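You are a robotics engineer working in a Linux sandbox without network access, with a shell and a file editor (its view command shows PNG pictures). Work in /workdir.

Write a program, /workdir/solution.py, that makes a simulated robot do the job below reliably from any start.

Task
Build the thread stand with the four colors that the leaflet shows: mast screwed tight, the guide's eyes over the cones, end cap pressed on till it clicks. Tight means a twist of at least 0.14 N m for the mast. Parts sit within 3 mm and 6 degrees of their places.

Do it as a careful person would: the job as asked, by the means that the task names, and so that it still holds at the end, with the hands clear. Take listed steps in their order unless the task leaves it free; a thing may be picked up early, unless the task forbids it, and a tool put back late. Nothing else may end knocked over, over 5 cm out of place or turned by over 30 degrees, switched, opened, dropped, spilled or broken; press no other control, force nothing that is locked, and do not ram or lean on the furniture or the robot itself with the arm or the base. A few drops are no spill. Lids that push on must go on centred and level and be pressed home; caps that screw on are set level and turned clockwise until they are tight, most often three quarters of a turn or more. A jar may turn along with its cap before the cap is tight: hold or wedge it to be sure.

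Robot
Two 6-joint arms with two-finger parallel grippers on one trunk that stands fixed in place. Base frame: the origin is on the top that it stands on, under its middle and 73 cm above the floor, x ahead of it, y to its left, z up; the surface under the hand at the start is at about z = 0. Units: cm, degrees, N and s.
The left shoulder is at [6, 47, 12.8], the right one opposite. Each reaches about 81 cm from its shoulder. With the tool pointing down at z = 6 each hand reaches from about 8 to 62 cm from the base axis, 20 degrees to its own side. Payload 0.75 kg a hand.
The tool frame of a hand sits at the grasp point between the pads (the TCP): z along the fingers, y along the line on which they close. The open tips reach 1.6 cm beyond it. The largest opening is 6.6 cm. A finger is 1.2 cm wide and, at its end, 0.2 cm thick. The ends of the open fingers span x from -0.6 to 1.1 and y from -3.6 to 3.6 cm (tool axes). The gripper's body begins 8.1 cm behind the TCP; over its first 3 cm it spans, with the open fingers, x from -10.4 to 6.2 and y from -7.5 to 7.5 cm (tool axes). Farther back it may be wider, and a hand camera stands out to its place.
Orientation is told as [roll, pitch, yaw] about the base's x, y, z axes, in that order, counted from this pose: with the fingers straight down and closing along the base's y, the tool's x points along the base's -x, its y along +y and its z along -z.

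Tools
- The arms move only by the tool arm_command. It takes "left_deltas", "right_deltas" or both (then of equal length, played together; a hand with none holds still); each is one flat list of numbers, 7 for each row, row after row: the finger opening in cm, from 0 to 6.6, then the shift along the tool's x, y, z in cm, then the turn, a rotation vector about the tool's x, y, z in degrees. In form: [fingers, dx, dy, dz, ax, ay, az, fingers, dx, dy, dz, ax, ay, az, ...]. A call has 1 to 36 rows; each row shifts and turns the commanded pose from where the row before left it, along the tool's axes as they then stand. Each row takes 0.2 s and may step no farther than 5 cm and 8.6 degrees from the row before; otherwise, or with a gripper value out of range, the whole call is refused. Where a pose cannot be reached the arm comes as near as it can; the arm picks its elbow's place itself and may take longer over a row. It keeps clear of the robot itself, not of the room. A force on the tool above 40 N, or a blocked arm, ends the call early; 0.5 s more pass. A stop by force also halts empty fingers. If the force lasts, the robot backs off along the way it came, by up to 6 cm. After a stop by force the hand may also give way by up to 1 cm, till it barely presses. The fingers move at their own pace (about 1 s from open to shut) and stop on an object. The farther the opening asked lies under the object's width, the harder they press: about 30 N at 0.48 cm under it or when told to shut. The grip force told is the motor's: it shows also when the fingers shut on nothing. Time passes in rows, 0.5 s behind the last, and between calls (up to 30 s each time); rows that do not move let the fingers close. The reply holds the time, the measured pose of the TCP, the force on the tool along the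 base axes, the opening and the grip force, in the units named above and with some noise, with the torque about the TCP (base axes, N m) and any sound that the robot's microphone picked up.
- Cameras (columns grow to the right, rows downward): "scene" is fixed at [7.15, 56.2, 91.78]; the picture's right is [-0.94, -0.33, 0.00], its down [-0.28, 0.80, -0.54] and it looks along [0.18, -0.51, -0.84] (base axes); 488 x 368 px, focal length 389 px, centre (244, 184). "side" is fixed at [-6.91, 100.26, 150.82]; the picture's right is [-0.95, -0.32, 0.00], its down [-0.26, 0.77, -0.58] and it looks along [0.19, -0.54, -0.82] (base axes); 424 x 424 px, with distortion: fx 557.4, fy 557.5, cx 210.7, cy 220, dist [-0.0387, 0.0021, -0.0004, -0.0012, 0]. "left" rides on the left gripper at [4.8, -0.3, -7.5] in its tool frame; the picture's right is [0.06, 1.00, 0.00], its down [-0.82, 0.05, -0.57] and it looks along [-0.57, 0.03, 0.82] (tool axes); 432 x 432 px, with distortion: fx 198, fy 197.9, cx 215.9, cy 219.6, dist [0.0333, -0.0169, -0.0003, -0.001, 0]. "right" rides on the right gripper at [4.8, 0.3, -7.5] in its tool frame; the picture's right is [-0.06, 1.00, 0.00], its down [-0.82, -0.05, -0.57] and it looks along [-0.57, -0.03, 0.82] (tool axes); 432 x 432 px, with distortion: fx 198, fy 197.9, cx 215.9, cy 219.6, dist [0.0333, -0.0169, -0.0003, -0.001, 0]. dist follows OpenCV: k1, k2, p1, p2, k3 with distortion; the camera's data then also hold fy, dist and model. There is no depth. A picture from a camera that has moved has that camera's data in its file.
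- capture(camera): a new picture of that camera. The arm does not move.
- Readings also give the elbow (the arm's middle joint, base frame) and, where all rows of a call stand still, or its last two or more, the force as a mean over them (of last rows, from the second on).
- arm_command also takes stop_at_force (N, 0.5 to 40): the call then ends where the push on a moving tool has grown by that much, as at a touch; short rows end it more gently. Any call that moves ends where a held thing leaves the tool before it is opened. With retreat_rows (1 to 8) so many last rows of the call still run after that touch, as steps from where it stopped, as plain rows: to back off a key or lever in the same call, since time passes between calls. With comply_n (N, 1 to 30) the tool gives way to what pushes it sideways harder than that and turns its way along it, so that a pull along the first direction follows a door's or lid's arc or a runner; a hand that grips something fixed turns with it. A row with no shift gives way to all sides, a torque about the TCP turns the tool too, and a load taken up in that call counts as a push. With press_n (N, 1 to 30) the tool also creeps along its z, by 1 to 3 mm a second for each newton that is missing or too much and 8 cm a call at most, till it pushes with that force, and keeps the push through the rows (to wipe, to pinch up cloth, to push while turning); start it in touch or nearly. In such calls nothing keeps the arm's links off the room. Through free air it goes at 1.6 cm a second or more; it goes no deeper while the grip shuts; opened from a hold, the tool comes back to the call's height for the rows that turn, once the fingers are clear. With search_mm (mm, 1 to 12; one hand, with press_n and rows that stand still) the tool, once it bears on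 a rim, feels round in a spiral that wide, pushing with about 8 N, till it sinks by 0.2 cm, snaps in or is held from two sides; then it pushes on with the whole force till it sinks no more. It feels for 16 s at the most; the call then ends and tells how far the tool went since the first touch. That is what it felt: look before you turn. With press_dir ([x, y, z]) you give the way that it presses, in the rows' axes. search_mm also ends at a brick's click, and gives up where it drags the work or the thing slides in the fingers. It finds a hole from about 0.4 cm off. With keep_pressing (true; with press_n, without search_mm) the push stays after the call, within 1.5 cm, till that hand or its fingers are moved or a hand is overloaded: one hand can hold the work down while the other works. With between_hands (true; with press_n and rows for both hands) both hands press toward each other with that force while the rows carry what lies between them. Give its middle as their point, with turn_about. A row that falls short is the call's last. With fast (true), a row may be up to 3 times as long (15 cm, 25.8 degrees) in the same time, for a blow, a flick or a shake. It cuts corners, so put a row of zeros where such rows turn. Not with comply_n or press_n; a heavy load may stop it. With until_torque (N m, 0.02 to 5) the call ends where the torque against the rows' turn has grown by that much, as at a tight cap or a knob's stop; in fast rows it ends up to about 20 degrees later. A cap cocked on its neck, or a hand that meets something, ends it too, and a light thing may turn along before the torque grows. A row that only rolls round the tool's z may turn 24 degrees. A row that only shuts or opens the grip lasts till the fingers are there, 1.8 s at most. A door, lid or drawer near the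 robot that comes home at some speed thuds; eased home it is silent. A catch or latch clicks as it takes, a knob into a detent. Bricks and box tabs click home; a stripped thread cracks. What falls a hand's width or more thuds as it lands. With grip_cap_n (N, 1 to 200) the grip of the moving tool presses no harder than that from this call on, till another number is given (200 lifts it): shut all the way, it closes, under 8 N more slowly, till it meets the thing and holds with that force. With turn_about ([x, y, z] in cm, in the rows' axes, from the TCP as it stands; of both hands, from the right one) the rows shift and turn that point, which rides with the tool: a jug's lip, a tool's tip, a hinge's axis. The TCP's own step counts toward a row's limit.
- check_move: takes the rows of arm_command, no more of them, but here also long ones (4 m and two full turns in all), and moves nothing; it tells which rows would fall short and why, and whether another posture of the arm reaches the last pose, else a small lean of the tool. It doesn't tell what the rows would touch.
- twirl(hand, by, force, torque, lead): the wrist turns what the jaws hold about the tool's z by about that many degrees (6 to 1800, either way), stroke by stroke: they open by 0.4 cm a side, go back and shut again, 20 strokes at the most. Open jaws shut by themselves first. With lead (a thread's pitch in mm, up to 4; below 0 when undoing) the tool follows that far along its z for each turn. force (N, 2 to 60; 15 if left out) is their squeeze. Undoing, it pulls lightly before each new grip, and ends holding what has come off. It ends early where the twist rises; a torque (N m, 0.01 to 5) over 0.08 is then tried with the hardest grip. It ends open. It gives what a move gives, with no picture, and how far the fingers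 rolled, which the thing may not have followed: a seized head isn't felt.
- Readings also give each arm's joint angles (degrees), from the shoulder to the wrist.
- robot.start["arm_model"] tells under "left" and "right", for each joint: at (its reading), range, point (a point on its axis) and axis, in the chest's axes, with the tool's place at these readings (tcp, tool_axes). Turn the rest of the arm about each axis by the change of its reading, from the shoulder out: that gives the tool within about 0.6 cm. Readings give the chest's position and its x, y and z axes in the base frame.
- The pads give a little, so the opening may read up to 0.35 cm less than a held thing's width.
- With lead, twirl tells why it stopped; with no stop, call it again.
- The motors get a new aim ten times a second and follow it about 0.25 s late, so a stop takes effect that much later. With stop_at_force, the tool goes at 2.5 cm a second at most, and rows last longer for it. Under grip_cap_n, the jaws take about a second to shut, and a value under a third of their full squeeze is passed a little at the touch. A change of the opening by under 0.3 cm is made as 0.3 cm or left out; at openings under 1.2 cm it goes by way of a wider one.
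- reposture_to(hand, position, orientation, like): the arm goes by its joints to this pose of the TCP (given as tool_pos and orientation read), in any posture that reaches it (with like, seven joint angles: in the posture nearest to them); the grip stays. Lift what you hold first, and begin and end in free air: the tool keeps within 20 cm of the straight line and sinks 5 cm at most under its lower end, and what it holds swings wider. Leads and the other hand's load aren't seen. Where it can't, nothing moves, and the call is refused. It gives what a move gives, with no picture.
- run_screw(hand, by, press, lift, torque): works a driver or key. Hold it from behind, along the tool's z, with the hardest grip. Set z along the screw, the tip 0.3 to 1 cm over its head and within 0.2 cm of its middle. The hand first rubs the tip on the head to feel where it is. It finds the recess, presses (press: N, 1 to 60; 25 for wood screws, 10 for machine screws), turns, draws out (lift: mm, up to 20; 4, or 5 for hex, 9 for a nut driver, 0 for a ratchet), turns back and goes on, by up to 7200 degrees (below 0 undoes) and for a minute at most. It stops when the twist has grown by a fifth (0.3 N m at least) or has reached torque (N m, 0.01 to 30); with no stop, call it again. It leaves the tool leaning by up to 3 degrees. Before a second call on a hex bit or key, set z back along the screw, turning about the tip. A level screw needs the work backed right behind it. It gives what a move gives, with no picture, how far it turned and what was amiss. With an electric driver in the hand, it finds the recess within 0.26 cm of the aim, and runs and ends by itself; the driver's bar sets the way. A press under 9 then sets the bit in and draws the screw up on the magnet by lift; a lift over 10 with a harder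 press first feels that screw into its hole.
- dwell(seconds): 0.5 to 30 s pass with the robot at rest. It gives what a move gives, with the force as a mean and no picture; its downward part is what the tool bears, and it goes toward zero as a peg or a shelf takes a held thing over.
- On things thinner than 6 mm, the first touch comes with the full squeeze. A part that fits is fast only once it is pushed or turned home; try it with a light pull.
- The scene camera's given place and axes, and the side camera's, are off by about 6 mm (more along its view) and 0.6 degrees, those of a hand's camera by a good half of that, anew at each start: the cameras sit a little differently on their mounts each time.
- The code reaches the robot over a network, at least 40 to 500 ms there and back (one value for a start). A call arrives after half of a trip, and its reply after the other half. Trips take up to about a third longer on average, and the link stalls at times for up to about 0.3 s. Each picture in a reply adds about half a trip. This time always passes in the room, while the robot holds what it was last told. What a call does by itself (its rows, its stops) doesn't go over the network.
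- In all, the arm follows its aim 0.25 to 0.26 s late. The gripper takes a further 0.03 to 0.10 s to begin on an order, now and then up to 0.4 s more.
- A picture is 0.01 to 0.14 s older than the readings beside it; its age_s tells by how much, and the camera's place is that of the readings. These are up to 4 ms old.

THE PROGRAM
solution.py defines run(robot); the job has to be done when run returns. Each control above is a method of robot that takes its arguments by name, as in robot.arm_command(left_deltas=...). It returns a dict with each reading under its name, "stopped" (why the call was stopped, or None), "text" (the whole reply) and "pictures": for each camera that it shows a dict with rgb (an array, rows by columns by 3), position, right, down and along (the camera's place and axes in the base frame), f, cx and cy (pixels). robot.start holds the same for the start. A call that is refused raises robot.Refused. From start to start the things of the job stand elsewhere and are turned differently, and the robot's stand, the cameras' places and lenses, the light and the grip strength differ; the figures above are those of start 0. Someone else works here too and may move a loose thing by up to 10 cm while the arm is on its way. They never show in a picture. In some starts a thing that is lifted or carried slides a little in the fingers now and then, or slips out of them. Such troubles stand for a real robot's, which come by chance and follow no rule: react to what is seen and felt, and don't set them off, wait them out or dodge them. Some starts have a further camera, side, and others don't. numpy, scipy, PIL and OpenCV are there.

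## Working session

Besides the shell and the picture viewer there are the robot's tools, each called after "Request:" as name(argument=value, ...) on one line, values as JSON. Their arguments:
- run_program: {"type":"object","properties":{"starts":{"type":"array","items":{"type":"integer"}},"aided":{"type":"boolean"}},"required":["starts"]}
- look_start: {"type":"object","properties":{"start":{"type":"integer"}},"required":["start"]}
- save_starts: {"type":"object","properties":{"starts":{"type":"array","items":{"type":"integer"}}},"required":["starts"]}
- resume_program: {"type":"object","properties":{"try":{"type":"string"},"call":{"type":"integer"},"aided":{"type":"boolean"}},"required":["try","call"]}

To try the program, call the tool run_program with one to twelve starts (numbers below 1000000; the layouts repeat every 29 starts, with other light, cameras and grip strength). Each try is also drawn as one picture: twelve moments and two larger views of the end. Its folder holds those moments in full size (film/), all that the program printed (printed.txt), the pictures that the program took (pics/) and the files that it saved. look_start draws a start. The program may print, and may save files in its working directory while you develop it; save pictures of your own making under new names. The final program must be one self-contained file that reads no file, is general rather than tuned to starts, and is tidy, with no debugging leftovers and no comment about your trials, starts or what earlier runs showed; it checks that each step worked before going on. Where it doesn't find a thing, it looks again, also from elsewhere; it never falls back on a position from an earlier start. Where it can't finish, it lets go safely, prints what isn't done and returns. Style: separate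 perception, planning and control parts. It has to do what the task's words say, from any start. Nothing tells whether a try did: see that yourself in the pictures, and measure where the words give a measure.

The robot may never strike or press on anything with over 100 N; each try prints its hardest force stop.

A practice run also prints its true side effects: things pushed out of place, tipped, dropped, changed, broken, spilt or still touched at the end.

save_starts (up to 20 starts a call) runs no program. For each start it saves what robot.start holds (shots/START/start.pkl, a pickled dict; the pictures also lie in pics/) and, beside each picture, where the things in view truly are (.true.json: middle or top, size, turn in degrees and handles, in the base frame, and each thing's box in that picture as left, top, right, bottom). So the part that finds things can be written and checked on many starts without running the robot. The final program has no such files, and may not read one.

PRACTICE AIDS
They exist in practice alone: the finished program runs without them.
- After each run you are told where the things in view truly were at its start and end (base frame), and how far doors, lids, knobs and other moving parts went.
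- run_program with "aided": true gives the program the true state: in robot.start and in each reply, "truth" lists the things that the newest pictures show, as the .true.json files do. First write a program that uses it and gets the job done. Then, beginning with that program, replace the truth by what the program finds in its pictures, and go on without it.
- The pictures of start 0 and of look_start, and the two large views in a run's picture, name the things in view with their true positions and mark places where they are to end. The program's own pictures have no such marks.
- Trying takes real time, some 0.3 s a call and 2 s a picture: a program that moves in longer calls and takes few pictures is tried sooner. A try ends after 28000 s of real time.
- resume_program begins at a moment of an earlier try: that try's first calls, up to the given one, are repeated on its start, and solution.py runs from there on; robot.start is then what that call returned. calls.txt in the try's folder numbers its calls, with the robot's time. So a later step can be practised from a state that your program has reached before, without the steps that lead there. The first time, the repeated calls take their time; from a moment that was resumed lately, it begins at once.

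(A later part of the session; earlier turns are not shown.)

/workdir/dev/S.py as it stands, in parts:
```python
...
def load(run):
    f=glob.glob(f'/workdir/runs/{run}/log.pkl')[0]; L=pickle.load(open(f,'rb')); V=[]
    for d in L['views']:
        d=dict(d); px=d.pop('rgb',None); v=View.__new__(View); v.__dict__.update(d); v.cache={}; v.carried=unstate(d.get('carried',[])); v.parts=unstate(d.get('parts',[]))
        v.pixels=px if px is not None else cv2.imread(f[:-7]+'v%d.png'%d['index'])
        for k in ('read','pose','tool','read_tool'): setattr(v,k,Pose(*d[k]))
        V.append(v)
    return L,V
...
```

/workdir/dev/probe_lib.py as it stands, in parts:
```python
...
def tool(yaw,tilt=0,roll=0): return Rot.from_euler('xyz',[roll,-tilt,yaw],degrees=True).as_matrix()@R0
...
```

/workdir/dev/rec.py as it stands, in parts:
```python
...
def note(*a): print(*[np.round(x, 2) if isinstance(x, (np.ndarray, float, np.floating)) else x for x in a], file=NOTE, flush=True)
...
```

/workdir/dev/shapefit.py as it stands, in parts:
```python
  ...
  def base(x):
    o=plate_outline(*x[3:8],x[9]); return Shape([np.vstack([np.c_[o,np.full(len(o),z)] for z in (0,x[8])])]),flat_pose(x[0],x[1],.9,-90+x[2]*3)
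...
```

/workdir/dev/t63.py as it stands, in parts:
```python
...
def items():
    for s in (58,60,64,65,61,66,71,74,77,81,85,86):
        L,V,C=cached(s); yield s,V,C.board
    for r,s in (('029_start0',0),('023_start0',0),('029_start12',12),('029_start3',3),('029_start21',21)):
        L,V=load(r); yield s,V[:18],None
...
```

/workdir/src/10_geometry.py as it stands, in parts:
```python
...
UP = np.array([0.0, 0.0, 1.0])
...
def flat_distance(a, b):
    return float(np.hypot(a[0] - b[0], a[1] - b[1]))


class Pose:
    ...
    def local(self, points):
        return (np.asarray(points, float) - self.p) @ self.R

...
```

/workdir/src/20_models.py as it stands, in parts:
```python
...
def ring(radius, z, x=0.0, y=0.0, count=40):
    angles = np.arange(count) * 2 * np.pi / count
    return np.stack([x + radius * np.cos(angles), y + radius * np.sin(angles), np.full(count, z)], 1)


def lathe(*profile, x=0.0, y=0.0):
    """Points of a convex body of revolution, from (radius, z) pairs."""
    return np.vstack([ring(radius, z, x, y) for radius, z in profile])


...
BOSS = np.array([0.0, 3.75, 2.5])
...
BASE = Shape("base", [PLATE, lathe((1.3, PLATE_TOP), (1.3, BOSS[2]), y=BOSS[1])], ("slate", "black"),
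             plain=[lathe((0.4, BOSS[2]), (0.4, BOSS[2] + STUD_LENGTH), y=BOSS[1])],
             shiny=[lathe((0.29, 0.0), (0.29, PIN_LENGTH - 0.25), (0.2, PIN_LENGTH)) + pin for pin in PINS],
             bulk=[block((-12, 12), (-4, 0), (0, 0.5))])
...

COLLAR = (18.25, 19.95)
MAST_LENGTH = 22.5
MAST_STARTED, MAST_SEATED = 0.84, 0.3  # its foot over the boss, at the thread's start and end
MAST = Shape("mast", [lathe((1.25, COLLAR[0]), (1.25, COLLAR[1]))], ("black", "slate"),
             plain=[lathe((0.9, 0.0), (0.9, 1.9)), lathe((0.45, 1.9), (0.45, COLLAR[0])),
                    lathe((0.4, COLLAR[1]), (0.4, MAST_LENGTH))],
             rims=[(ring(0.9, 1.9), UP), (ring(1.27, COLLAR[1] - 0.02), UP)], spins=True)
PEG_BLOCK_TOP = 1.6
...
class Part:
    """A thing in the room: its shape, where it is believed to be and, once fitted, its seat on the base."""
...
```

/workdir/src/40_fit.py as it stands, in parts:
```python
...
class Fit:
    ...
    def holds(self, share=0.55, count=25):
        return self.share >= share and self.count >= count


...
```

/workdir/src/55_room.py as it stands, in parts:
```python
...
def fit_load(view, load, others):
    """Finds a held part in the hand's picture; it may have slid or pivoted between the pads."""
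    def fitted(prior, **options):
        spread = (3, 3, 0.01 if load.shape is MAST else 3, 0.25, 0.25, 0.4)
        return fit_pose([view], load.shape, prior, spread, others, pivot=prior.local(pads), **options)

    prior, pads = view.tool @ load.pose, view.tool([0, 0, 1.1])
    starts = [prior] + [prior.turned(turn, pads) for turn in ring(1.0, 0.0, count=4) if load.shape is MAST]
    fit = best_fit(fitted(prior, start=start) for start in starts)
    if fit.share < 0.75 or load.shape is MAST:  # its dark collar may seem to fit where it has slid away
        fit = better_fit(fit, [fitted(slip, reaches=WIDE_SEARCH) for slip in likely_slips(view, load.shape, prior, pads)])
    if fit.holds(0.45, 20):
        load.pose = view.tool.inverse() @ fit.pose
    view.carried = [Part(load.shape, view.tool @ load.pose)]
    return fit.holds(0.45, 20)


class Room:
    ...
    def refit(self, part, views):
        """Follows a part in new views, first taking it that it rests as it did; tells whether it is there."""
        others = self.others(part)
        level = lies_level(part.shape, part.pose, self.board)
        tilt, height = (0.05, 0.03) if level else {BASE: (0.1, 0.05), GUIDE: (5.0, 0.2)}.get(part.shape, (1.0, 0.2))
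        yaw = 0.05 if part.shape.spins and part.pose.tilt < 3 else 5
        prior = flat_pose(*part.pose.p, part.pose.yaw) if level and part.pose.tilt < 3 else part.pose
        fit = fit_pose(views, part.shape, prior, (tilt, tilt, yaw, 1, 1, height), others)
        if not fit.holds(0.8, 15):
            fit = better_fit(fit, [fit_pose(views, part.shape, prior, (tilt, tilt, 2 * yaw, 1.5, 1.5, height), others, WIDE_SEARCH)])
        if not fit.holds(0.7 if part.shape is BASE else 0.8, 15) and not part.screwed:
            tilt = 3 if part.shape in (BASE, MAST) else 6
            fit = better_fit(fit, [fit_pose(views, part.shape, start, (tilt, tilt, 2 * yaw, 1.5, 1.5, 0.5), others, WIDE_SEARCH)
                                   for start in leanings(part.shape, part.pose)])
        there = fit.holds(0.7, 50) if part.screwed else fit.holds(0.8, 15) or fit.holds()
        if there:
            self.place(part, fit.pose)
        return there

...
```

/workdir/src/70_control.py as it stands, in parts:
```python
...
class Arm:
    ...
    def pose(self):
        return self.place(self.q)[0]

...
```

```bash
cd /workdir && cat dev/rec.py dev/build.py dev/sum.sh dev/show.sh; cat src/40_fit.py
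```

```text
import resource, pickle, time, traceback, json
np.set_printoptions(suppress=True, linewidth=200)
REC = {'views': [], 'calls': [], 'marks': {}, 'fits': []}
RESUME = None
NOTE = open('note.txt', 'a')
def note(*a): print(*[np.round(x, 2) if isinstance(x, (np.ndarray, float, np.floating)) else x for x in a], file=NOTE, flush=True)
def pp(p): return 'p%s t%.1f/%.0f y%.1f' % (np.round(p.p, 2), p.tilt, heading(p.axis), p.yaw)
def pr(p): return None if p is None else (p.p, p.R)
SHAPES = {s.name: s for s in INVENTORY}
def pstate(parts): return [(p.shape.name, pr(p.pose), pr(p.seat)) for p in parts]
def unstate(l):
    out = []
    for n, p, s in l: out.append(Part(SHAPES[n], Pose(*p))); out[-1].seat = s and Pose(*s)
    return out
def _slim(v):
    d = dict(v.__dict__); d.pop('cache'); d.pop('pixels')
    for k in ('read', 'pose', 'tool', 'read_tool'): d[k] = pr(d[k])
    d['carried'] = pstate(v.carried); return d
def wrap_method(owner, name, before=None, after=None):
    inner = getattr(owner, name)
    def outer(*a, **k):
        state = before(*a, **k) if before else None
        r = inner(*a, **k)
        if after: after(state, r, *a, **k)
        return r
    setattr(owner, name, outer)
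def _pic(_, v, self, arm):
    v.index = len(REC['views']); v.call = self.robot.n; REC['views'].append(v); cv2.imwrite('v%d.png' % v.index, v.pixels)
    if v.index > 70 or v.index > 18 and REC.get('step') is not None:
        for i, old in enumerate(REC['views'][:-20] if REC.get('step') is None else REC['views'][:-2]):
            if not isinstance(old, dict): REC['views'][i] = _slim(old)
wrap_method(Hands, 'picture', after=_pic)
def _look(_, v, self, arm): v.parts = pstate(self.room.parts); v.board = pr(self.room.board)
wrap_method(Worker, 'look', after=_look)
LAST = []
_fit_pose = fit_pose
def fit_pose(*a, **k):
    f = _fit_pose(*a, **k); LAST.append(f); return f
def _refit0(self, part, views): LAST.clear(); return part.pose
def _refit1(old, r, self, part, views):
    note(' refit', part.shape.name, 'v%d' % views[0].index, len(views), pp(part.pose), 'moved', part.pose.p - old.p, ' '.join('%.2f/%d' % (f.share, f.count) for f in LAST[:1] + ([best_fit(LAST[1:])] if LAST[1:] else [])), '' if r else 'FAILED')
    REC['fits'].append((part.shape.name, [v.index for v in views], pr(old), pr(part.pose)))
wrap_method(Room, 'refit', _refit0, _refit1)
_fit_load = fit_load
def fit_load(view, load, others):
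    old = load.pose; LAST.clear(); ok = _fit_load(view, load, others); f = best_fit(LAST); turn = rotvec(load.pose.R @ old.R.T); g = old.local([0, 0, 0])
    note(' load', 'v%d' % view.index, 'slid', load.pose(g), 'turned', turn, '%.2f/%d' % (f.share, f.count), 'WIDE' if len(LAST) > 5 else '', '' if ok else 'LOST', 'g%.2f' % view.opening); return ok
wrap_method(Worker, 'pick', lambda self, part, arm, hold, tool, lift: note('PICK', part.shape.name, arm.hand, 'lean %.0f' % hold.lean, pp(part.pose), 'q', arm.solve(tool).round(0)))
wrap_method(Worker, 'put_down', lambda self, arm, tool: note('PUTDOWN', arm.hand, pp(tool)))
wrap_method(Worker, 'inspect', after=lambda _, r, self, part: note('INSPECTED', pp(part.pose)))
wrap_method(Worker, 'survey', lambda self, turn, step=None: note('SURVEY', turn))
wrap_method(Worker, 'settle', lambda self, *a: self.hands.robot.n, lambda n, r, self, arm, pose, tol: note(' settled', self.hands.robot.n - n, arm.pose.p - pose.p))
wrap_method(Worker, 'travel', after=lambda _, r, self, arm, pose: note(' travelled', arm.hand, arm.pose.p - pose.p))
wrap_method(Room, 'take_stock', after=lambda _, r, self, *a: note('STOCK', len(self.parts), 'board', self.calibration.x[-3:], *['\n   %s %s' % (p.shape.name, pp(p.pose)) for p in self.parts]))
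wrap_method(Calibration, 'solve', after=lambda _, r, *a: note('CALIB', r))
wrap_method(Assembler, 'insert', lambda self, arm, step, tool: (mark(self, 'insert%d' % REC['step']), note('INSERT', arm.hand, 'q', arm.solve(tool).round(0))))
TRACE = []
def _nudge(*a): TRACE.append(a[-3].pose(a[-1]))
wrap_method(Hands, 'nudge', _nudge)
def _feel(_, r, self, arm, top, up, play):
    T = np.array(TRACE + [arm.pose(arm.load.pose.p)]) - top(arm.load.pose.p); h = T @ up
    note('FEEL', r[0], 'off', r[1][:2], 'h', h, 'side', np.linalg.norm(T - h[:, None] * up, axis=1), 'Fz', arm.force[2])
wrap_method(Assembler, 'feel', lambda *a: TRACE.clear(), _feel)
wrap_method(Search, 'likeliest', after=lambda _, r, self: r.any() and note('AIMED', r))
wrap_method(Assembler, 'lower', after=lambda _, r, self, arm, seat: note('LOWER', r, seat.local(arm.pose(arm.load.pose.p)), 'F', arm.force))
wrap_method(Assembler, 'press', after=lambda _, r, self, arm, down: note('PRESS', r, arm.force))
wrap_method(Assembler, 'start_thread', lambda self, arm: arm.pose, lambda q, r, self, arm: note('THREAD', rotvec(arm.pose.R @ q.R.T), arm.pose.p - q.p, arm.torque))
wrap_method(Assembler, 'screw', lambda self: (mark(self, 'screw'), note('SCREW')))
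wrap_method(Assembler, 'tighten', after=lambda _, r, self, arm, path: note('TIGHTEN', r, arm.hand, arm.torque, 'lean', angle_between(arm.pose.axis, -UP)))
wrap_method(Assembler, 'align_guide', lambda self: (mark(self, 'align'), note('ALIGN')), lambda _, r, self: note('ALIGNED', pp(self.room.one(GUIDE).seat)))
def _seated(_, r, self, step):
    if r: note('SEATED', step.shape.name, *[pp(step.seat.inverse() @ p.seat) for p in self.room.all(step.shape) if p.seat and step.accepts(self.room.one(BASE).pose, p.pose)])
wrap_method(Assembler, 'seated', after=_seated)
def _trouble(self, text): Exception.__init__(self, text); note('TROUBLE', text, [f.name for f in traceback.extract_stack()[-6:-1]])
Trouble.__init__ = _trouble
def _persist(self, step, troubles): REC['step'] = step.index; mark(self, 'step%d' % step.index); note('STEP', step.index, step.shape.name, 'MB', resource.getrusage(resource.RUSAGE_SELF).ru_maxrss // 1024)
wrap_method(Assembler, 'persist', _persist)
_steps = assembly_steps
def assembly_steps(colours):
    steps = _steps(colours)
    for i, s in enumerate(steps): s.index = i
    return steps[RESUME[2]['step'] if RESUME else 0:]
def mark(c, name):
    cal = c.hands.calibration
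    REC['marks'].setdefault(name, pickle.loads(pickle.dumps((c.hands.robot.n, dict(step=REC['step'], cal=(cal.x, cal.mean, cal.info), parts=pstate(c.room.parts), gains=c.hands.gains,
        arms=[(a.way, a.aim, None, a.grip, a.width, a.load and pstate([a.load])) for a in c.arms])))))
_read = Assembler.read_leaflet
def read_leaflet(c):
    if not RESUME: return _read(c)
    s = RESUME[2]; cal = c.hands.calibration; cal.x, cal.mean, cal.info = s['cal']; c.hands.gains = s['gains']; c.room.parts = unstate(s['parts']); c.hands.robot.n = RESUME[0]
    c.hands.note(c.hands.robot.dwell(seconds=.5))
    for a, (a.way, a.aim, a.play, a.grip, a.width, l) in zip(c.arms, s['arms']): a.load = l and unstate(l)[0]
    return ['blue', 'white', 'black', 'beige']
Assembler.read_leaflet = read_leaflet
class Logged:
    def __init__(s, robot): s.r = robot; s.start = robot.start; s.Refused = robot.Refused; s.n = 0
    def __getattr__(s, name):
        def call(**k):
            try: r = getattr(s.r, name)(**k)
            except s.Refused as e: note('REFUSED', e); raise
            s.n += 1
            if name != 'capture':
                hs = [h for h in ('left', 'right') if h + '_deltas' in k]
                note('  #%d %.1fs' % (s.n, r['clock']), {a: b for a, b in k.items() if not a.endswith('_deltas')} or '', *[
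                    '%s n%d %s %s F%s T%s g%.2f/%.0f' % (h[0], len(k.get(h + '_deltas', ())) // 7, r[h + '_tool_pos'], r[h + '_orientation'], r[h + '_contact_force'], r[h + '_torque'], r[h + '_opening'], r[h + '_gripper_force']) for h in hs], r['stopped'] or '')
                extra = [l for l in r['text'].split('\n') if not l.startswith(('left', 'right', 'clock', 'chest', 'stops so far'))]
                if extra: note('TEXT', ' | '.join(extra)[:300])
                REC['calls'].append((s.n, k, {a: b for a, b in r.items() if a != 'pictures'}))
            elif r.get('truth'):
                REC['calls'].append((s.n, k, {'truth': r['truth']}))
            return r
        return call
_run = run
def run(robot):
    robot = Logged(robot)
    try: _run(robot)
    except Exception: print(traceback.format_exc()[-600:]); note('CRASH', traceback.format_exc())
    note('CALLS', robot.n, 'MB', resource.getrusage(resource.RUSAGE_SELF).ru_maxrss // 1024, 'cpu', time.process_time())
    pickle.dump(dict(REC, start={k: v for k, v in robot.start.items() if k != 'pictures'}, views=[v if isinstance(v, dict) else _slim(v) for v in REC['views']]), open('log.pkl', 'wb'))
import glob,sys,pickle,base64
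def text(extra=(),pre=''):
    t='\n\n'.join(open(f).read().rstrip('\n')+'\n' for f in sorted(glob.glob('/workdir/src/*.py'))+list(extra)).replace('\n\n\n\n','\n\n\n')
    return t+pre
if __name__=='__main__':
    a=sys.argv[1:]; pre=''
    if a and a[0]=='--state':
        run,name=a[1].split(':'); a=a[2:]
        L=pickle.load(open(glob.glob(f'/workdir/runs/{run}/log.pkl')[0],'rb')); n,s=L['marks'][name]
        pre='\nimport base64\nRESUME=(%d,%r,pickle.loads(base64.b64decode(%r)))\n'%(n,name,base64.b64encode(pickle.dumps(s)).decode()); print('resume call',n, list(L['marks']))
    open('/workdir/solution.py','w').write(text(a,pre))
#!/bin/bash
for d in /workdir/runs/$1_start*; do echo -n "$(basename $d) "; grep -h "^STEP\|^FEEL\|^LOWER\|TROUBLE\|TIGHTEN\|PRESS\|PUTDOWN\|CRASH" $d/note.txt | awk '/^STEP/{printf " |%s:",$2;next} /^FEEL/{printf "%s",($2=="True"?"+":"-");next} /^LOWER/{printf "%s",($2=="True"?"":"L");next} /^PUTDOWN/{printf ">";next} /^TROUBLE/{printf "!";next} {printf "%s%s",substr($1,1,1),substr($2,1,1)}'; echo " $(grep -h CALLS $d/note.txt)"; grep -h "TROUBLE\|REFUSED" $d/note.txt | cut -c1-110 | sed "s/'outer', //g" | uniq -c | head -8; done
#!/bin/bash
# show.sh RUN from to [width]
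awk -v a="^STEP $2 " -v b="^STEP $3 " '$0~a{p=1} $0~b{p=0} p' /workdir/runs/$1/note.txt | grep -v "^   [a-z]\|^ travelled\|^ settled\|^TEXT stopped" | awk '/^SURVEY/{s=1;print} /^STOCK/{s=0} !s' | cut -c1-${4:-160}
# ======================================================================================
# Perception: fitting shapes to pictures
# ======================================================================================
QUARTER_TURN = np.array([[0.0, -1.0], [1.0, 0.0]])


def before_lens(local, nearest=0.7):
    """The part of a convex piece, in a camera's frame, that lies ahead of it."""
    ahead = local[:, 2] > nearest
    a, b = local[ahead][::len(local) // 200 + 1, None], local[~ahead][::len(local) // 200 + 1]
    cuts = a + (b - a) * (nearest - a[..., 2:]) / (b[:, 2:] - a[..., 2:])
    return np.vstack([local[ahead], cuts.reshape(-1, 3)])


def hulls_of(view, pieces):
    """Outlines of convex pieces in the undistorted picture: (corners, their points in space)."""
    found = []
    for points in pieces:
        local = before_lens(view.pose.local(points))
        if len(local) >= 3:
            xy = local[:, :2] / local[:, 2:] * view.focal[0]
            order = cv2.convexHull(xy.astype(np.float32), returnPoints=False)[:, 0]
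            if len(order) >= 3:
                found.append((xy[order], view.pose(local[order])))
    return found


def covered(xy, corners, margin):
    """Which points lie in a convex outline grown by a margin (pixels)."""
    hit = ((xy > corners.min(0) - margin - 1) & (xy < corners.max(0) + margin + 1)).all(1)
    if hit.any():
        out = unit(np.roll(corners, -1, 0) - corners) @ QUARTER_TURN
        hit[hit] = (xy[hit] @ out.T - np.sum(corners * out, 1)).max(1) < margin
    return hit


def finger_hulls(view):
    if "fingers" not in view.cache:
        view.cache["fingers"] = hulls_of(view, [view.tool(p) for p in finger_shape(round(view.opening, 1)).pieces])
    return view.cache["fingers"]


def blockers(view, others, target=None):
    """Outlines of the fingers, their load and those other parts that may stand in front of a point."""
    limit = np.inf if target is None else np.linalg.norm(target - view.pose.p)
    pieces = [part.pose(piece) for part in [*others, *view.carried] for piece in part.shape.solids
              if part.shape not in (BASE, PEG_BLOCK, LEAFLET)]
    return finger_hulls(view) + hulls_of(view, [p for p in pieces if np.linalg.norm(p.mean(0) - view.pose.p) < limit])


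def look_alike_hulls(view, shape, others):
    """Outlines of the parts against which a shape doesn't stand out."""
    return hulls_of(view, [part.pose(piece) for part in others for piece in part.shape.pieces
                           if part.shape is not LEAFLET and set(shape.materials) & set(part.shape.materials)])


def hidden(view, points, hulls, margin=3.0):
    """Which points lie outside the picture or behind one of these outlines."""
    local = view.pose.local(points)
    xy = local[:, :2] / np.maximum(local[:, 2:], 0.5) * view.focal[0]
    out = ~view.inside(view.project(points), 4)
    for corners, _ in hulls:
        out |= covered(xy, corners, margin)
    return out


def contour(view, pieces, in_front, masks=(), spacing=2.5, margin=3.0):
    """Points along the joint outline of convex pieces, with their outward normals in the picture.
    What lies behind the outlines `in_front`, or within those of the `masks`, is left out."""
    hulls = hulls_of(view, pieces)
    points, normals = [np.zeros((0, 3))], [np.zeros((0, 2))]
    for hull in hulls:
        corners, space = (np.vstack([loop, loop[:1]]) for loop in hull)
        beyond = (np.abs(corners) > view.size / 2) * np.sign(corners)
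        in_sight = ~(beyond[1:] * beyond[:-1] > 0).any(1)
        length = np.r_[0, np.cumsum(np.minimum(np.linalg.norm(np.diff(corners, axis=0), axis=1), 400) * in_sight + 1e-6)]
        count = int(np.clip(length[-1] / spacing, 16, 300))
        at = np.interp((np.arange(count) + 0.5) * length[-1] / count, length, np.arange(len(length)))
        edge = np.minimum(at.astype(int), len(corners) - 2)
        along = space[edge + 1] - space[edge]
        found = space[edge] + along * (at - edge)[:, None]
        normal = unit(view.project(found + 0.01 * unit(along)) - view.project(found)) @ QUARTER_TURN
        keep = ~hidden(view, found, in_front, margin) & (length[-1] > 20)
        local = view.pose.local(found)
        xy = local[:, :2] / local[:, 2:] * view.focal[0]
        for other, _ in hulls:
            keep &= ~covered(xy + normal, other, 0.0)
        for other, _ in masks:
            keep &= ~covered(xy, other, 1.0)
        points.append(found[keep])
        normals.append(normal[keep])
    return np.vstack(points), np.vstack(normals)


def find_edges(view, uv, normal, inside, reach, faint=False):
    """Along each normal, the colour step that leaves the region `inside`, or any step where there is no
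    such region or its edge is faint: (offset, quality)."""
    offsets = np.arange(-reach - 3, reach + 3.01, 0.5)
    tangent = normal @ QUARTER_TURN
    lines = uv[:, None, None] + normal[:, None, None] * offsets[:, None, None] + tangent[:, None, None] * np.array([[-1.0], [0.0], [1.0]])
    colour = ndimage.gaussian_filter1d(sample(view.tone(), lines).mean(2), 1.2, axis=1)
    step = np.linalg.norm(colour[:, 7:-3] - colour[:, 3:-7], axis=2)
    score = np.sqrt(step) * 0.5
    if inside is not None:
        member = sample(inside, lines).mean(2)
        leaving = member[:, :-10] + member[:, 1:-9] - member[:, 10:] - member[:, 9:-1]
        score *= np.maximum(leaving, 0.5 * np.reshape(faint, (-1, 1)))
    score *= (step >= np.roll(step, 1, 1)) & (step >= np.roll(step, -1, 1))
    score *= 1 / (1 + (offsets[5:-5] / (1.5 * reach)) ** 2)
    shift, strength = peak_offsets(score, offsets[5:-5], step)
    return shift, np.clip(strength / 0.25, 0, 1) ** 2 * view.inside(uv + normal * shift[:, None], 3)


def outlines(view, shape, pose, in_front, alike):
    """The edges that a shape should show: (points, normals, the region that they bound or None, which
    points may be too faint to see). Faint are shiny pieces and what stands before the outlines `alike`."""
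    def faces_camera(rim, facing):
        return (pose.R @ facing) @ unit(view.pose.p - pose(rim.mean(0))) > 0.3

    masks = hulls_of(view, [pose(piece) for piece in shape.plain])
    points, normals = contour(view, [pose(piece) for piece in shape.pieces], in_front, masks)
    found = [(points, normals, view.share(*shape.materials), hidden(view, points, alike, 1.0)),
             contour(view, [pose(piece) for piece in shape.shiny], in_front, spacing=1.5) + (None, True)]
    for rim, facing in shape.holes:
        if faces_camera(rim, facing):
            points, normals = contour(view, [pose(rim)], in_front)
            found.append((points, -normals, view.light(), False))
    for rim, facing in shape.rims:
        if faces_camera(rim, facing) and np.linalg.norm(view.pose.p - pose(rim.mean(0))) > 11:  # closer, it shows double
            over = [pose(piece) for piece in shape.pieces + shape.plain if (piece @ facing).min() > rim[0] @ facing - 0.01]
            found.append(contour(view, [pose(rim)], in_front + hulls_of(view, over), (), 1.0, 1.0) + (None, False))
    return [edges for edges in found if len(edges[0]) >= 6]


class Fit:
    """A fitted pose with the share of the outline that bears it out, how many points that is, a grade
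    that also counts how closely they do, and its support: what speaks for it less what speaks against it."""

    def __init__(self, pose, misfits=()):
        misfits = np.r_[misfits, np.inf]
        self.pose, self.share, self.count = pose, np.mean(misfits < 1.0), int(np.sum(misfits < 1.0))
        self.grade = np.mean(1 / (1 + (misfits / 0.7) ** 2))
        self.support = (self.grade - 0.35) * len(misfits)

    def holds(self, share=0.55, count=25):
        return self.share >= share and self.count >= count


def best_fit(fits):
    return max(fits, key=lambda fit: fit.grade)


def fit_pose(views, shape, prior, spread, others=(), reaches=(6, 3, 2), start=None, pivot=(0, 0, 0)):
    """Moves a shape until its outline lies on the edges in the pictures. `spread` is how far it may stray
    from the prior pose: turn (degrees) about its point `pivot`, and shift (cm), along the base's axes."""
    pose, weights = start or prior, np.array(spread, float) ** -2.0
    target = None if shape is BASE else pose(shape.pieces[0].mean(0))
    obstructions = [(blockers(view, others, target), look_alike_hulls(view, shape, others)) for view in views]
    for reach in reaches:
        slopes, misfits, qualities, faint = [], [], [], []
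        for view, (in_front, alike) in zip(views, obstructions):
            for points, normal, inside, excused in outlines(view, shape, pose, in_front, alike):
                uv = view.project(points)
                offset, quality = find_edges(view, uv, normal, inside, reach, excused)
                push = np.stack([np.sum((view.project(points + 0.01 * e) - uv) * normal, 1) for e in np.eye(3)], 1) / 0.01
                slopes.append(np.hstack([np.radians(cross(points - pose(pivot), push)), push]))
                misfits.append(offset)
                qualities.append(quality)
                faint.append(np.broadcast_to(excused, len(points)))
        if not slopes:
            return Fit(pose)
        slope, misfit, quality = np.vstack(slopes), np.concatenate(misfits), np.concatenate(qualities)
        strayed, step = np.r_[rotvec(pose.R @ prior.R.T), pose(pivot) - prior(pivot)], np.zeros(6)
        for scale in reach * np.array([1.0, 0.6, 0.4, 0.3, 0.25]):
            weight = quality / (1 + ((misfit - slope @ step) / scale) ** 2) ** 2 / max(scale, 1.0) ** 2
            step = np.linalg.solve(slope.T @ (slope * weight[:, None]) + np.diag(weights),
                                   slope.T @ (misfit * weight) - weights * strayed)
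        pose = pose.turned(step[:3], pose(pivot)).shifted(step[3:])
    left = np.where(quality > 0.3, np.abs(misfit - slope @ step), np.inf)
    return Fit(pose, left[(left < 1.0) | ~np.concatenate(faint)])
```

```bash
cd /workdir && python3 - <<'E'
import glob,re,numpy as np,collections
D=collections.defaultdict(list)
for f in sorted(glob.glob('runs/03[034]_start*/note.txt')):
    last=None;step=None
    for l in open(f):
        if l.startswith('STEP'): step=' '.join(l.split()[2:4]).replace(' MB','').split()[-1]
        if l.startswith(' load'):
            m=re.findall(r'\[([^\]]*)\]',l); last=[np.array(x.split(),float) for x in m]
        if l.startswith('LOWER'):
            z=np.array(re.findall(r'\[([^\]]*)\]',l)[0].split(),float)
            D[step].append((round(float(np.hypot(*last[1][:2])),1),round(float(last[0][2]),2),z[2],l.split()[1],f[5:-9]))
for k,v in D.items():
    print(k,len(v),'pivots',sorted([x[0] for x in v])[-8:],'slid',sorted([x[1] for x in v])[:2],sorted([x[1] for x in v])[-2:],'z',sorted(x[2] for x in v)[:3],sorted(x[2] for x in v)[-4:])
E
grep -h "^PRESS" runs/03[034]_start*/note.txt | awk '{printf "%s ", $0} END{print ""}' | sed 's/PRESS //g' | cut -c1-1200; grep -c "not where it was put" runs/0[23]*/note.txt | grep -v ":0"; grep -h "not where it was put" runs/0[23]*/note.txt | cut -c1-50 | sort | uniq -c
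```

```text
holder 105 pivots [1.2, 1.5, 1.6, 1.7, 1.9, 2.2, 2.2, 3.2] slid [-0.11, -0.07] [0.12, 0.42] z [np.float64(-0.12), np.float64(-0.12), np.float64(-0.1)] [np.float64(0.2), np.float64(0.24), np.float64(0.31), np.float64(5.19)]
cone 104 pivots [0.3, 0.4, 0.4, 0.4, 0.4, 0.5, 0.8, 0.8] slid [-0.1, -0.07] [0.19, 0.32] z [np.float64(-0.43), np.float64(-0.24), np.float64(-0.2)] [np.float64(0.28), np.float64(0.39), np.float64(0.45), np.float64(0.68)]
mast 25 pivots [0.6, 0.7, 0.8, 0.8, 0.9, 1.4, 3.5, 6.3] slid [-0.14, -0.03] [0.09, 0.13] z [np.float64(-0.13), np.float64(-0.12), np.float64(-0.12)] [np.float64(0.03), np.float64(0.05), np.float64(0.08), np.float64(0.29)]
guide 23 pivots [0.4, 0.5, 0.5, 0.8, 2.0, 5.8, 6.2, 46.8] slid [-0.2, -0.07] [0.06, 0.09] z [np.float64(-0.2), np.float64(-0.12), np.float64(-0.1)] [np.float64(0.24), np.float64(0.36), np.float64(2.27), np.float64(4.78)]
cap 28 pivots [0.3, 0.3, 0.4, 0.4, 0.4, 0.4, 0.4, 0.4] slid [-0.12, -0.06] [0.06, 0.15] z [np.float64(-0.29), np.float64(-0.15), np.float64(-0.12)] [np.float64(0.2), np.float64(0.21), np.float64(0.28), np.float64(0.38)]
True [-3.3 -7.1 25.3] True [ 1.7 -6.4 11.6] True [ 0.1 -2.4 15.7] True [ 3.2 -7.1 18.9] True [ 4.2  0.  10.5] True [ 0.4  3.1 13.5] True [-1.2 -2.1 12.7] True [-0.8 -1.7 16.6] True [  5.1 -11.7  24.3] True [ 1.9 -6.3 16.9] True [ 2.1 -2.4 11.5] False [-2.1 -4.2 28.3] True [-3.4 -7.1 21.1] True [ 3.  -6.5 15.4] True [  1.1 -12.3  20.9] True [-1.8  1.4 13.8] False [-3.9 -1.9 34.2] False [-4.8 -3.1 35. ] False [-4.4  6.1 31.6] True [-2.9  2.5 11.1] True [-1.3  0.3 11.6] True [-3.2 -1.9 10.6] 
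runs/022_start12/note.txt:1
runs/023_start12/note.txt:2
runs/034_start15/note.txt:1
runs/034_start23/note.txt:1
runs/034_start5/note.txt:1
      2 TROUBLE the black cone is not where it was put ['d
      1 TROUBLE the mast is not where it was put ['do', 'f
      3 TROUBLE the thread guide is not where it was put [
```

```bash
cd /workdir && cat src/50_find.py; cat dev/t90.py dev/t91.py
```

```text
# ======================================================================================
# Perception: finding things
# ======================================================================================
def ground_height(board, points):
    """Height of the board or the table under each point."""
    return BOARD_TOP * (np.abs(board.local(points)[..., :2]) < BOARD_HALF + 0.3).all(-1)


def clear_pixels(view, others=()):
    """Which pixels show neither the fingers nor one of these parts."""
    mask = np.ones(view.size[::-1], np.uint8)
    for corners, _ in blockers(view, others):
        sides = np.linspace(corners, np.roll(corners, -1, 0), 8, axis=1).reshape(-1, 2) / view.focal[0]
        outline = view.project(view.pose(np.c_[sides, np.ones(len(sides))]))
        cv2.fillPoly(mask, [np.round(outline).astype(np.int32)], 0)
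    return grow(mask, -4)


class MaterialMap:
    """For a grid of places at any height: how well the pictures agree that a material is there."""
    STEP = 0.7

    def __init__(self, views, low, high, others=()):
        self.views, self.clear = views, [clear_pixels(view, others) for view in views]
        self.grid = np.stack(np.meshgrid(*(np.arange(a, b, self.STEP) for a, b in zip(low, high)), indexing="ij"), -1)
        self.pixels, self.maps = {}, {}

    def _sights(self, z):
        if z not in self.pixels:
            points = np.dstack([self.grid, np.full(self.grid.shape[:2], z)]).reshape(-1, 3)
            self.pixels[z] = []
            for view, clear in zip(self.views, self.clear):
                uv = view.project(points)
                u, v = np.clip(np.round(uv), 0, view.size - 1).astype(np.int16).T
                far = np.linalg.norm(points - view.pose.p, axis=-1)
                weight = view.inside(uv) * clear[v, u] * np.clip(1.6 - far / 45, 0, 1)
                seen = weight > 0
                self.pixels[z].append((seen, v[seen], u[seen], weight[seen].astype(np.float32)))
        return self.pixels[z]

    def level(self, materials, z):
        key = (materials, round(z / self.STEP) * self.STEP)
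        if key not in self.maps:
            votes, voters = np.zeros((2, self.grid[..., 0].size), np.float32)
            for view, (seen, v, u, weight) in zip(self.views, self._sights(key[1])):
                votes[seen] += view.share(*materials)[v, u] * weight
                voters[seen] += weight
            self.maps[key] = (votes / (voters + 0.15)).reshape(self.grid.shape[:2])
        return self.maps[key]

    def match(self, materials, points):
        """For each place of the grid, the mean agreement at these points when shifted there."""
        total = np.zeros(self.grid.shape[:2], np.float32)
        for x, y, z in points:
            shift = np.array([[1, 0, -y / self.STEP], [0, 1, -x / self.STEP]])
            total += cv2.warpAffine(self.level(materials, z), shift, total.shape[::-1], flags=cv2.INTER_NEAREST)
        return total / len(points)


def rest_poses(shape):
    """The ways in which a shape can lie on level ground, with its middle over the origin."""
    for tilt in shape.rests:
        for yaw in [0] if shape.spins and tilt % 180 == 0 else range(0, 360, 20 if shape.spins else 6):
            turn = rot(UP * yaw) @ rot([0, tilt, 0])
            yield Pose(-np.r_[(turn @ shape.middle)[:2], (shape.corners @ turn[2]).min()], turn)


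def guesses(chart, shape, floor):
    """The places of a shape, the likeliest first, each with its likeliest pose for each way to rest."""
    skin = shape.skin[::len(shape.skin) // 70 + 1]
    poses, scores = list(rest_poses(shape)), []
    for pose in poses:
        points = pose(skin)
        around = np.vstack([points + 1.6 * way for way in np.vstack([ring(1.0, 0.0, count=6), UP])])
        around = around[shape.distances(pose.local(around), coloured=True) > 1.1]
        around = around[::len(around) // 40 + 1]
        score = np.zeros(floor.shape)
        for z in np.unique(floor[np.isfinite(floor)]):
            agreement = chart.match(shape.materials, points + UP * z) - 0.6 * chart.match(shape.materials, around + UP * z)
            score[floor == z] = agreement[floor == z]
        scores.append(score)
    scores = np.array(scores)
    kinds = np.array([(round(pose.tilt), heading(pose.R[:, 1])) for pose in poses])
    while scores.max() > 0.1:
        place = np.unravel_index(scores.argmax(), scores.shape)[1:]
        near = np.linalg.norm(chart.grid - chart.grid[place], axis=-1) < 3.5
        local, options = scores[:, near], []
        while local.max() > 0.55 * scores.max():
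            k, i = np.unravel_index(local.argmax(), local.shape)
            options.append(poses[k].shifted(np.r_[chart.grid[near][i], floor[near][i]]))
            local[(kinds[:, 0] == kinds[k, 0]) & (np.abs(wrap(kinds[:, 1] - kinds[k, 1])) < 70)] = -1
        scores[:, near] = -1
        yield options


def lies_level(shape, pose, board):
    """Whether a thing rests wholly on the board or wholly on the table, in one of its usual ways."""
    corners = pose(shape.corners)
    foot = corners[corners[:, 2] < corners[:, 2].min() + 0.7]
    ground = ground_height(board, np.vstack([foot + way for way in ring(0.4, 0.0, count=4)]))
    return (np.ptp(ground) == 0 and abs(corners[:, 2].min() - ground[0]) < 0.2
            and min(abs(pose.tilt - rest) for rest in shape.rests) < 3)


def rest_spread(shape, pose, board):
    """How far a resting thing may be from a guessed pose. On level ground it can't tilt or sink."""
    if not lies_level(shape, pose, board):
        tilt = 3 if shape is BASE else 12
        return tilt, tilt, 10, 1.0, 1.0, 0.5
    if 45 < pose.tilt < 135:
        return 0.3, 0.3, 15, 1.0, 1.0, 0.05
    return 0.05, 0.05, 0.05 if shape.spins else 5, 1.0, 1.0, 0.03


def fit_resting(views, shape, guessed, room):
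    """The best fit of a loose thing from some guessed poses. On the board's rim it may be tipped outward."""
    fits = []
    for pose in guessed:
        at = room.board.local(pose(shape.middle))[:2]
        outward = room.board.R[:, :2] @ (np.sign(at) * (np.abs(at) > BOARD_HALF - 2.5))
        tipped = shape.spins and outward.any() and not lies_level(shape, pose, room.board)
        for angle in (0, 15, 30) if tipped else (0,):
            start = pose.turned(cross(UP, unit(outward)) * angle, pose(shape.middle))
            fits.append(fit_pose(views, shape, start, rest_spread(shape, start, room.board), room.parts, (8, 5, 3, 2)))
            fits[-1].grade += 0.02 * (pose.tilt < 45)
    return best_fit(fits)


def nearest_views(views, point, count):
    """The views that show a point best."""
    point = np.asarray(point, float)
    seeing = [view for view in views if not hidden(view, point[None], finger_hulls(view), 0.0)[0]]
    return sorted(seeing, key=lambda view: np.linalg.norm(view.pose.p - point))[:count]


def free_floor(chart, room, shape):
    """For each place of a map, the height at which a thing could lie there; infinite where none can."""
    places = np.dstack([chart.grid, np.zeros(chart.grid.shape[:2])]).reshape(-1, 3)
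    floor = ground_height(room.board, places)
    places[:, 2] = floor + 1.0
    if shape is LEAFLET:
        floor[room.board.local(places)[:, 0] < BOARD_HALF[0]] = np.inf
    for foot in room.feet:
        floor[np.linalg.norm((places - foot)[:, :2], axis=1) < 13] = np.inf
    for part in room.parts:
        floor[part.shape.distances(part.pose.local(places)) < (2.0 if part.shape is LEAFLET else 0.7)] = np.inf
    return floor.reshape(chart.grid.shape[:2])


def find_parts(chart, room, shape, count):
    """Fits of up to `count` things of a shape that the room doesn't hold yet, the best first."""
    def is_new(pose):
        return all(flat_distance(pose(shape.middle), fit.pose(shape.middle)) > 3.5 for fit in fits)

    fits = []
    places = (options for options in guesses(chart, shape, free_floor(chart, room, shape)) if is_new(options[0]))
    for options in itertools.islice(places, count + 8):
        fit = fit_resting(nearest_views(chart.views, options[0](shape.skin.mean(0)), 7), shape, options, room)
        if fit.holds(0.62) and is_new(fit.pose):
            fits.append(fit)
        if sum(fit.share > 0.8 for fit in fits) >= count:
            break
    return sorted(fits, key=lambda fit: -fit.grade)[:count]


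def read_colours(views, leaflet, others):
    """The cone colour that the leaflet shows for each pin, or None if the views leave a doubt."""
    patch = np.array(list(itertools.product((-0.15, 0.15), (-0.4, 0.0, 0.4))))
    known = np.log(np.array([MATERIALS[colour][0] for colour in THREAD_COLOURS]) + 10.0)
    costs = []
    for cones, papers in zip(LEAFLET_CONES, LEAFLET_PAPER):
        seen = []
        for cone, paper, view in ((c, p, view) for c, p in zip(cones, papers) for view in views):
            points = leaflet(on_leaflet(np.array([cone, paper])[:, None] + patch))
            uv = view.project(points)
            size = np.linalg.norm(uv[0, 3] - uv[0, 0]) / 0.3
            if size > 2.5 and not hidden(view, points.reshape(-1, 3), blockers(view, others), 6.0).any():
                ink, white = sample(view.colour, uv).mean(1)
                seen.append((size, np.log(ink / white * PAPER_WHITE + 10)))
        if len(seen) < 2:
            return None
        off = np.median([colour for _, colour in sorted(seen, key=lambda s: -s[0])[:5]], axis=0) - known
        light = off.mean(1, keepdims=True)
        costs.append(np.sum(((off - light) / 0.08) ** 2, 1) + (light[:, 0] / 0.3) ** 2)
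    orders = sorted((sum(cost[k] for cost, k in zip(costs, order)), order)
                    for order in itertools.permutations(range(len(THREAD_COLOURS)), len(PINS)))
    return [THREAD_COLOURS[k] for k in orders[0][1]] if orders[1][0] > orders[0][0] + 10 else None
# replay all load fits: t90.py RUNS... -> pickles of (run, view, prior, old result)
from S import *
import re,os
def cases(run):
    L,V=load(run); out=[]; step=0; last=''
    for l in open(f'/workdir/runs/{run}/note.txt'):
        if l.startswith('STEP'): step=int(l.split()[1])
        if l.startswith(('FEEL','PICK','INSERT','PUTDOWN','TROUBLE')): last=' '.join(l.split()[:2])
        if l.startswith(' load'):
            a=re.sub(r'[][]',' ',l).split(); v=V[int(a[1][1:])]
            if not v.carried: continue
            new=v.tool.inverse()@v.carried[0].pose; R=rot(np.array(a[7:10],float)).T@new.R; g=new.local(np.array(a[3:6],float))
            out.append(dict(run=run,v=v,step=step,last=last,shape=v.carried[0].shape,prior=Pose(-R@g,R),old=new,line=' '.join(a[10:])))
    return out
def diff(a,b,shape):
    return np.linalg.norm(a.p-b.p), (angle_between(a.axis,b.axis) if shape.spins else np.linalg.norm(rotvec(a.R@b.R.T)))
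RUNS=[os.path.basename(d[:-8]) for d in sorted(glob.glob('/workdir/runs/03[034]_start*/log.pkl'))]
from t90 import *
import multiprocessing as mp
import S
LAST=[]
_fp=S.fit_pose
def fp(*a,**k):
    f=_fp(*a,**k); LAST.append(f); return f
S.fit_pose=fp
def work(run):
    out=[]
    for x in cases(run):
        if len(sys.argv)>1 and x['shape'].name.split()[-1] not in sys.argv[1:]: continue
        v=x['v']; v.carried=[]; part=Part(x['shape'],x['prior']); LAST.clear(); ok=S.fit_load(v,part,v.parts)
        k=5 if x['shape'] is MAST else 1; n=best_fit(LAST[:k]); w=max(LAST[k:],key=lambda f:f.support) if LAST[k:] else None
        d=diff(part.pose,x['old'],x['shape']); m=diff(part.pose,x['prior'],x['shape']); v.cache={}
        out.append((run,v.index,x['shape'].name,x['last'],x['line'],ok,d,m,(n.share,n.count,n.support),w and (w.share,w.count,w.support),(part.pose.p,part.pose.R),(x['prior'].p,x['prior'].R),(x['old'].p,x['old'].R)))
    return out
if __name__=='__main__':
    with mp.Pool(2) as P: R=sum(P.map(work,RUNS,1),[])
    pickle.dump(R,open('/workdir/v/loads.pkl','wb'))
    for r in R:
        if r[6][0]>0.35 or r[6][1]>3 or not r[5]: print(r[0][1:].replace('_start','/'),r[1],r[2].split()[-1],r[3][:9],'old',r[4][:17],'| d %.2f %.1f'%r[6],'mv %.2f %.1f'%r[7],'N %.2f/%d/%.0f'%r[8],'W %.2f/%d/%.0f'%r[9] if r[9] else '','' if r[5] else 'LOST')
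    print(len(R),'wide',sum(r[9] is not None for r in R))
```

```bash
cd /workdir && python3 - <<'E'
import re
def sub(f,a,b):
    t=open(f).read(); assert t.count(a)==1,(f,a,t.count(a)); open(f,'w').write(t.replace(a,b))
# models
sub('src/20_models.py','''COLLAR = (18.25, 19.95)
''','''SOCKET_HEIGHT, COLLAR = 1.9, (18.25, 19.95)
''')
sub('src/20_models.py','''plain=[lathe((0.9, 0.0), (0.9, 1.9)), lathe((0.45, 1.9), (0.45, COLLAR[0])),''','''plain=[lathe((0.9, 0.0), (0.9, SOCKET_HEIGHT)), lathe((0.45, SOCKET_HEIGHT), (0.45, COLLAR[0])),''')
sub('src/20_models.py','''rims=[(ring(0.9, 1.9), UP),''','''rims=[(ring(0.9, SOCKET_HEIGHT), UP),''')
# room
sub('src/55_room.py','''def fit_load(view, load, others):
    """Finds a held part in the hand's picture; it may have slid or pivoted between the pads."""
''','''def backdrop(view, mast, base):
    """The place on the base, in its own frame, before which a view shows the socket of a held mast."""
    eye, rim = base.local(view.pose.p), base.local(mast(UP * SOCKET_HEIGHT))
    return eye + (rim - eye) * (BOSS[2] - eye[2]) / (rim[2] - eye[2])


def fit_load(view, load, others):
    """Finds a held part in the hand's picture; it may have slid or pivoted between the pads.
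    Before the boss, whose edge is much like its own, the mast's socket can't be made out."""
''')
sub('src/55_room.py','''    prior, pads = view.tool @ load.pose, view.tool([0, 0, 1.1])
''','''    prior, pads = view.tool @ load.pose, view.tool([0, 0, 1.1])
    view.carried = []
    if load.shape is MAST and any(flat_distance(backdrop(view, prior, part.pose), BOSS) < 2.4
                                  for part in others if part.shape is BASE):
        view.carried = [Part(MAST, prior)]
        return False
''')
sub('src/55_room.py','''fit.holds(0.7, 50) if part.screwed''','''fit.holds(0.65, 45) if part.screwed''')
E
grep -n "carried" src/*.py
```

```text
src/30_camera.py:83:        self.carried, self.cache = [], {}
src/40_fit.py:46:    pieces = [part.pose(piece) for part in [*others, *view.carried] for piece in part.shape.solids
src/55_room.py:54:    view.carried = []
src/55_room.py:57:        view.carried = [Part(MAST, prior)]
src/55_room.py:65:    view.carried = [Part(load.shape, view.tool @ load.pose)]
```

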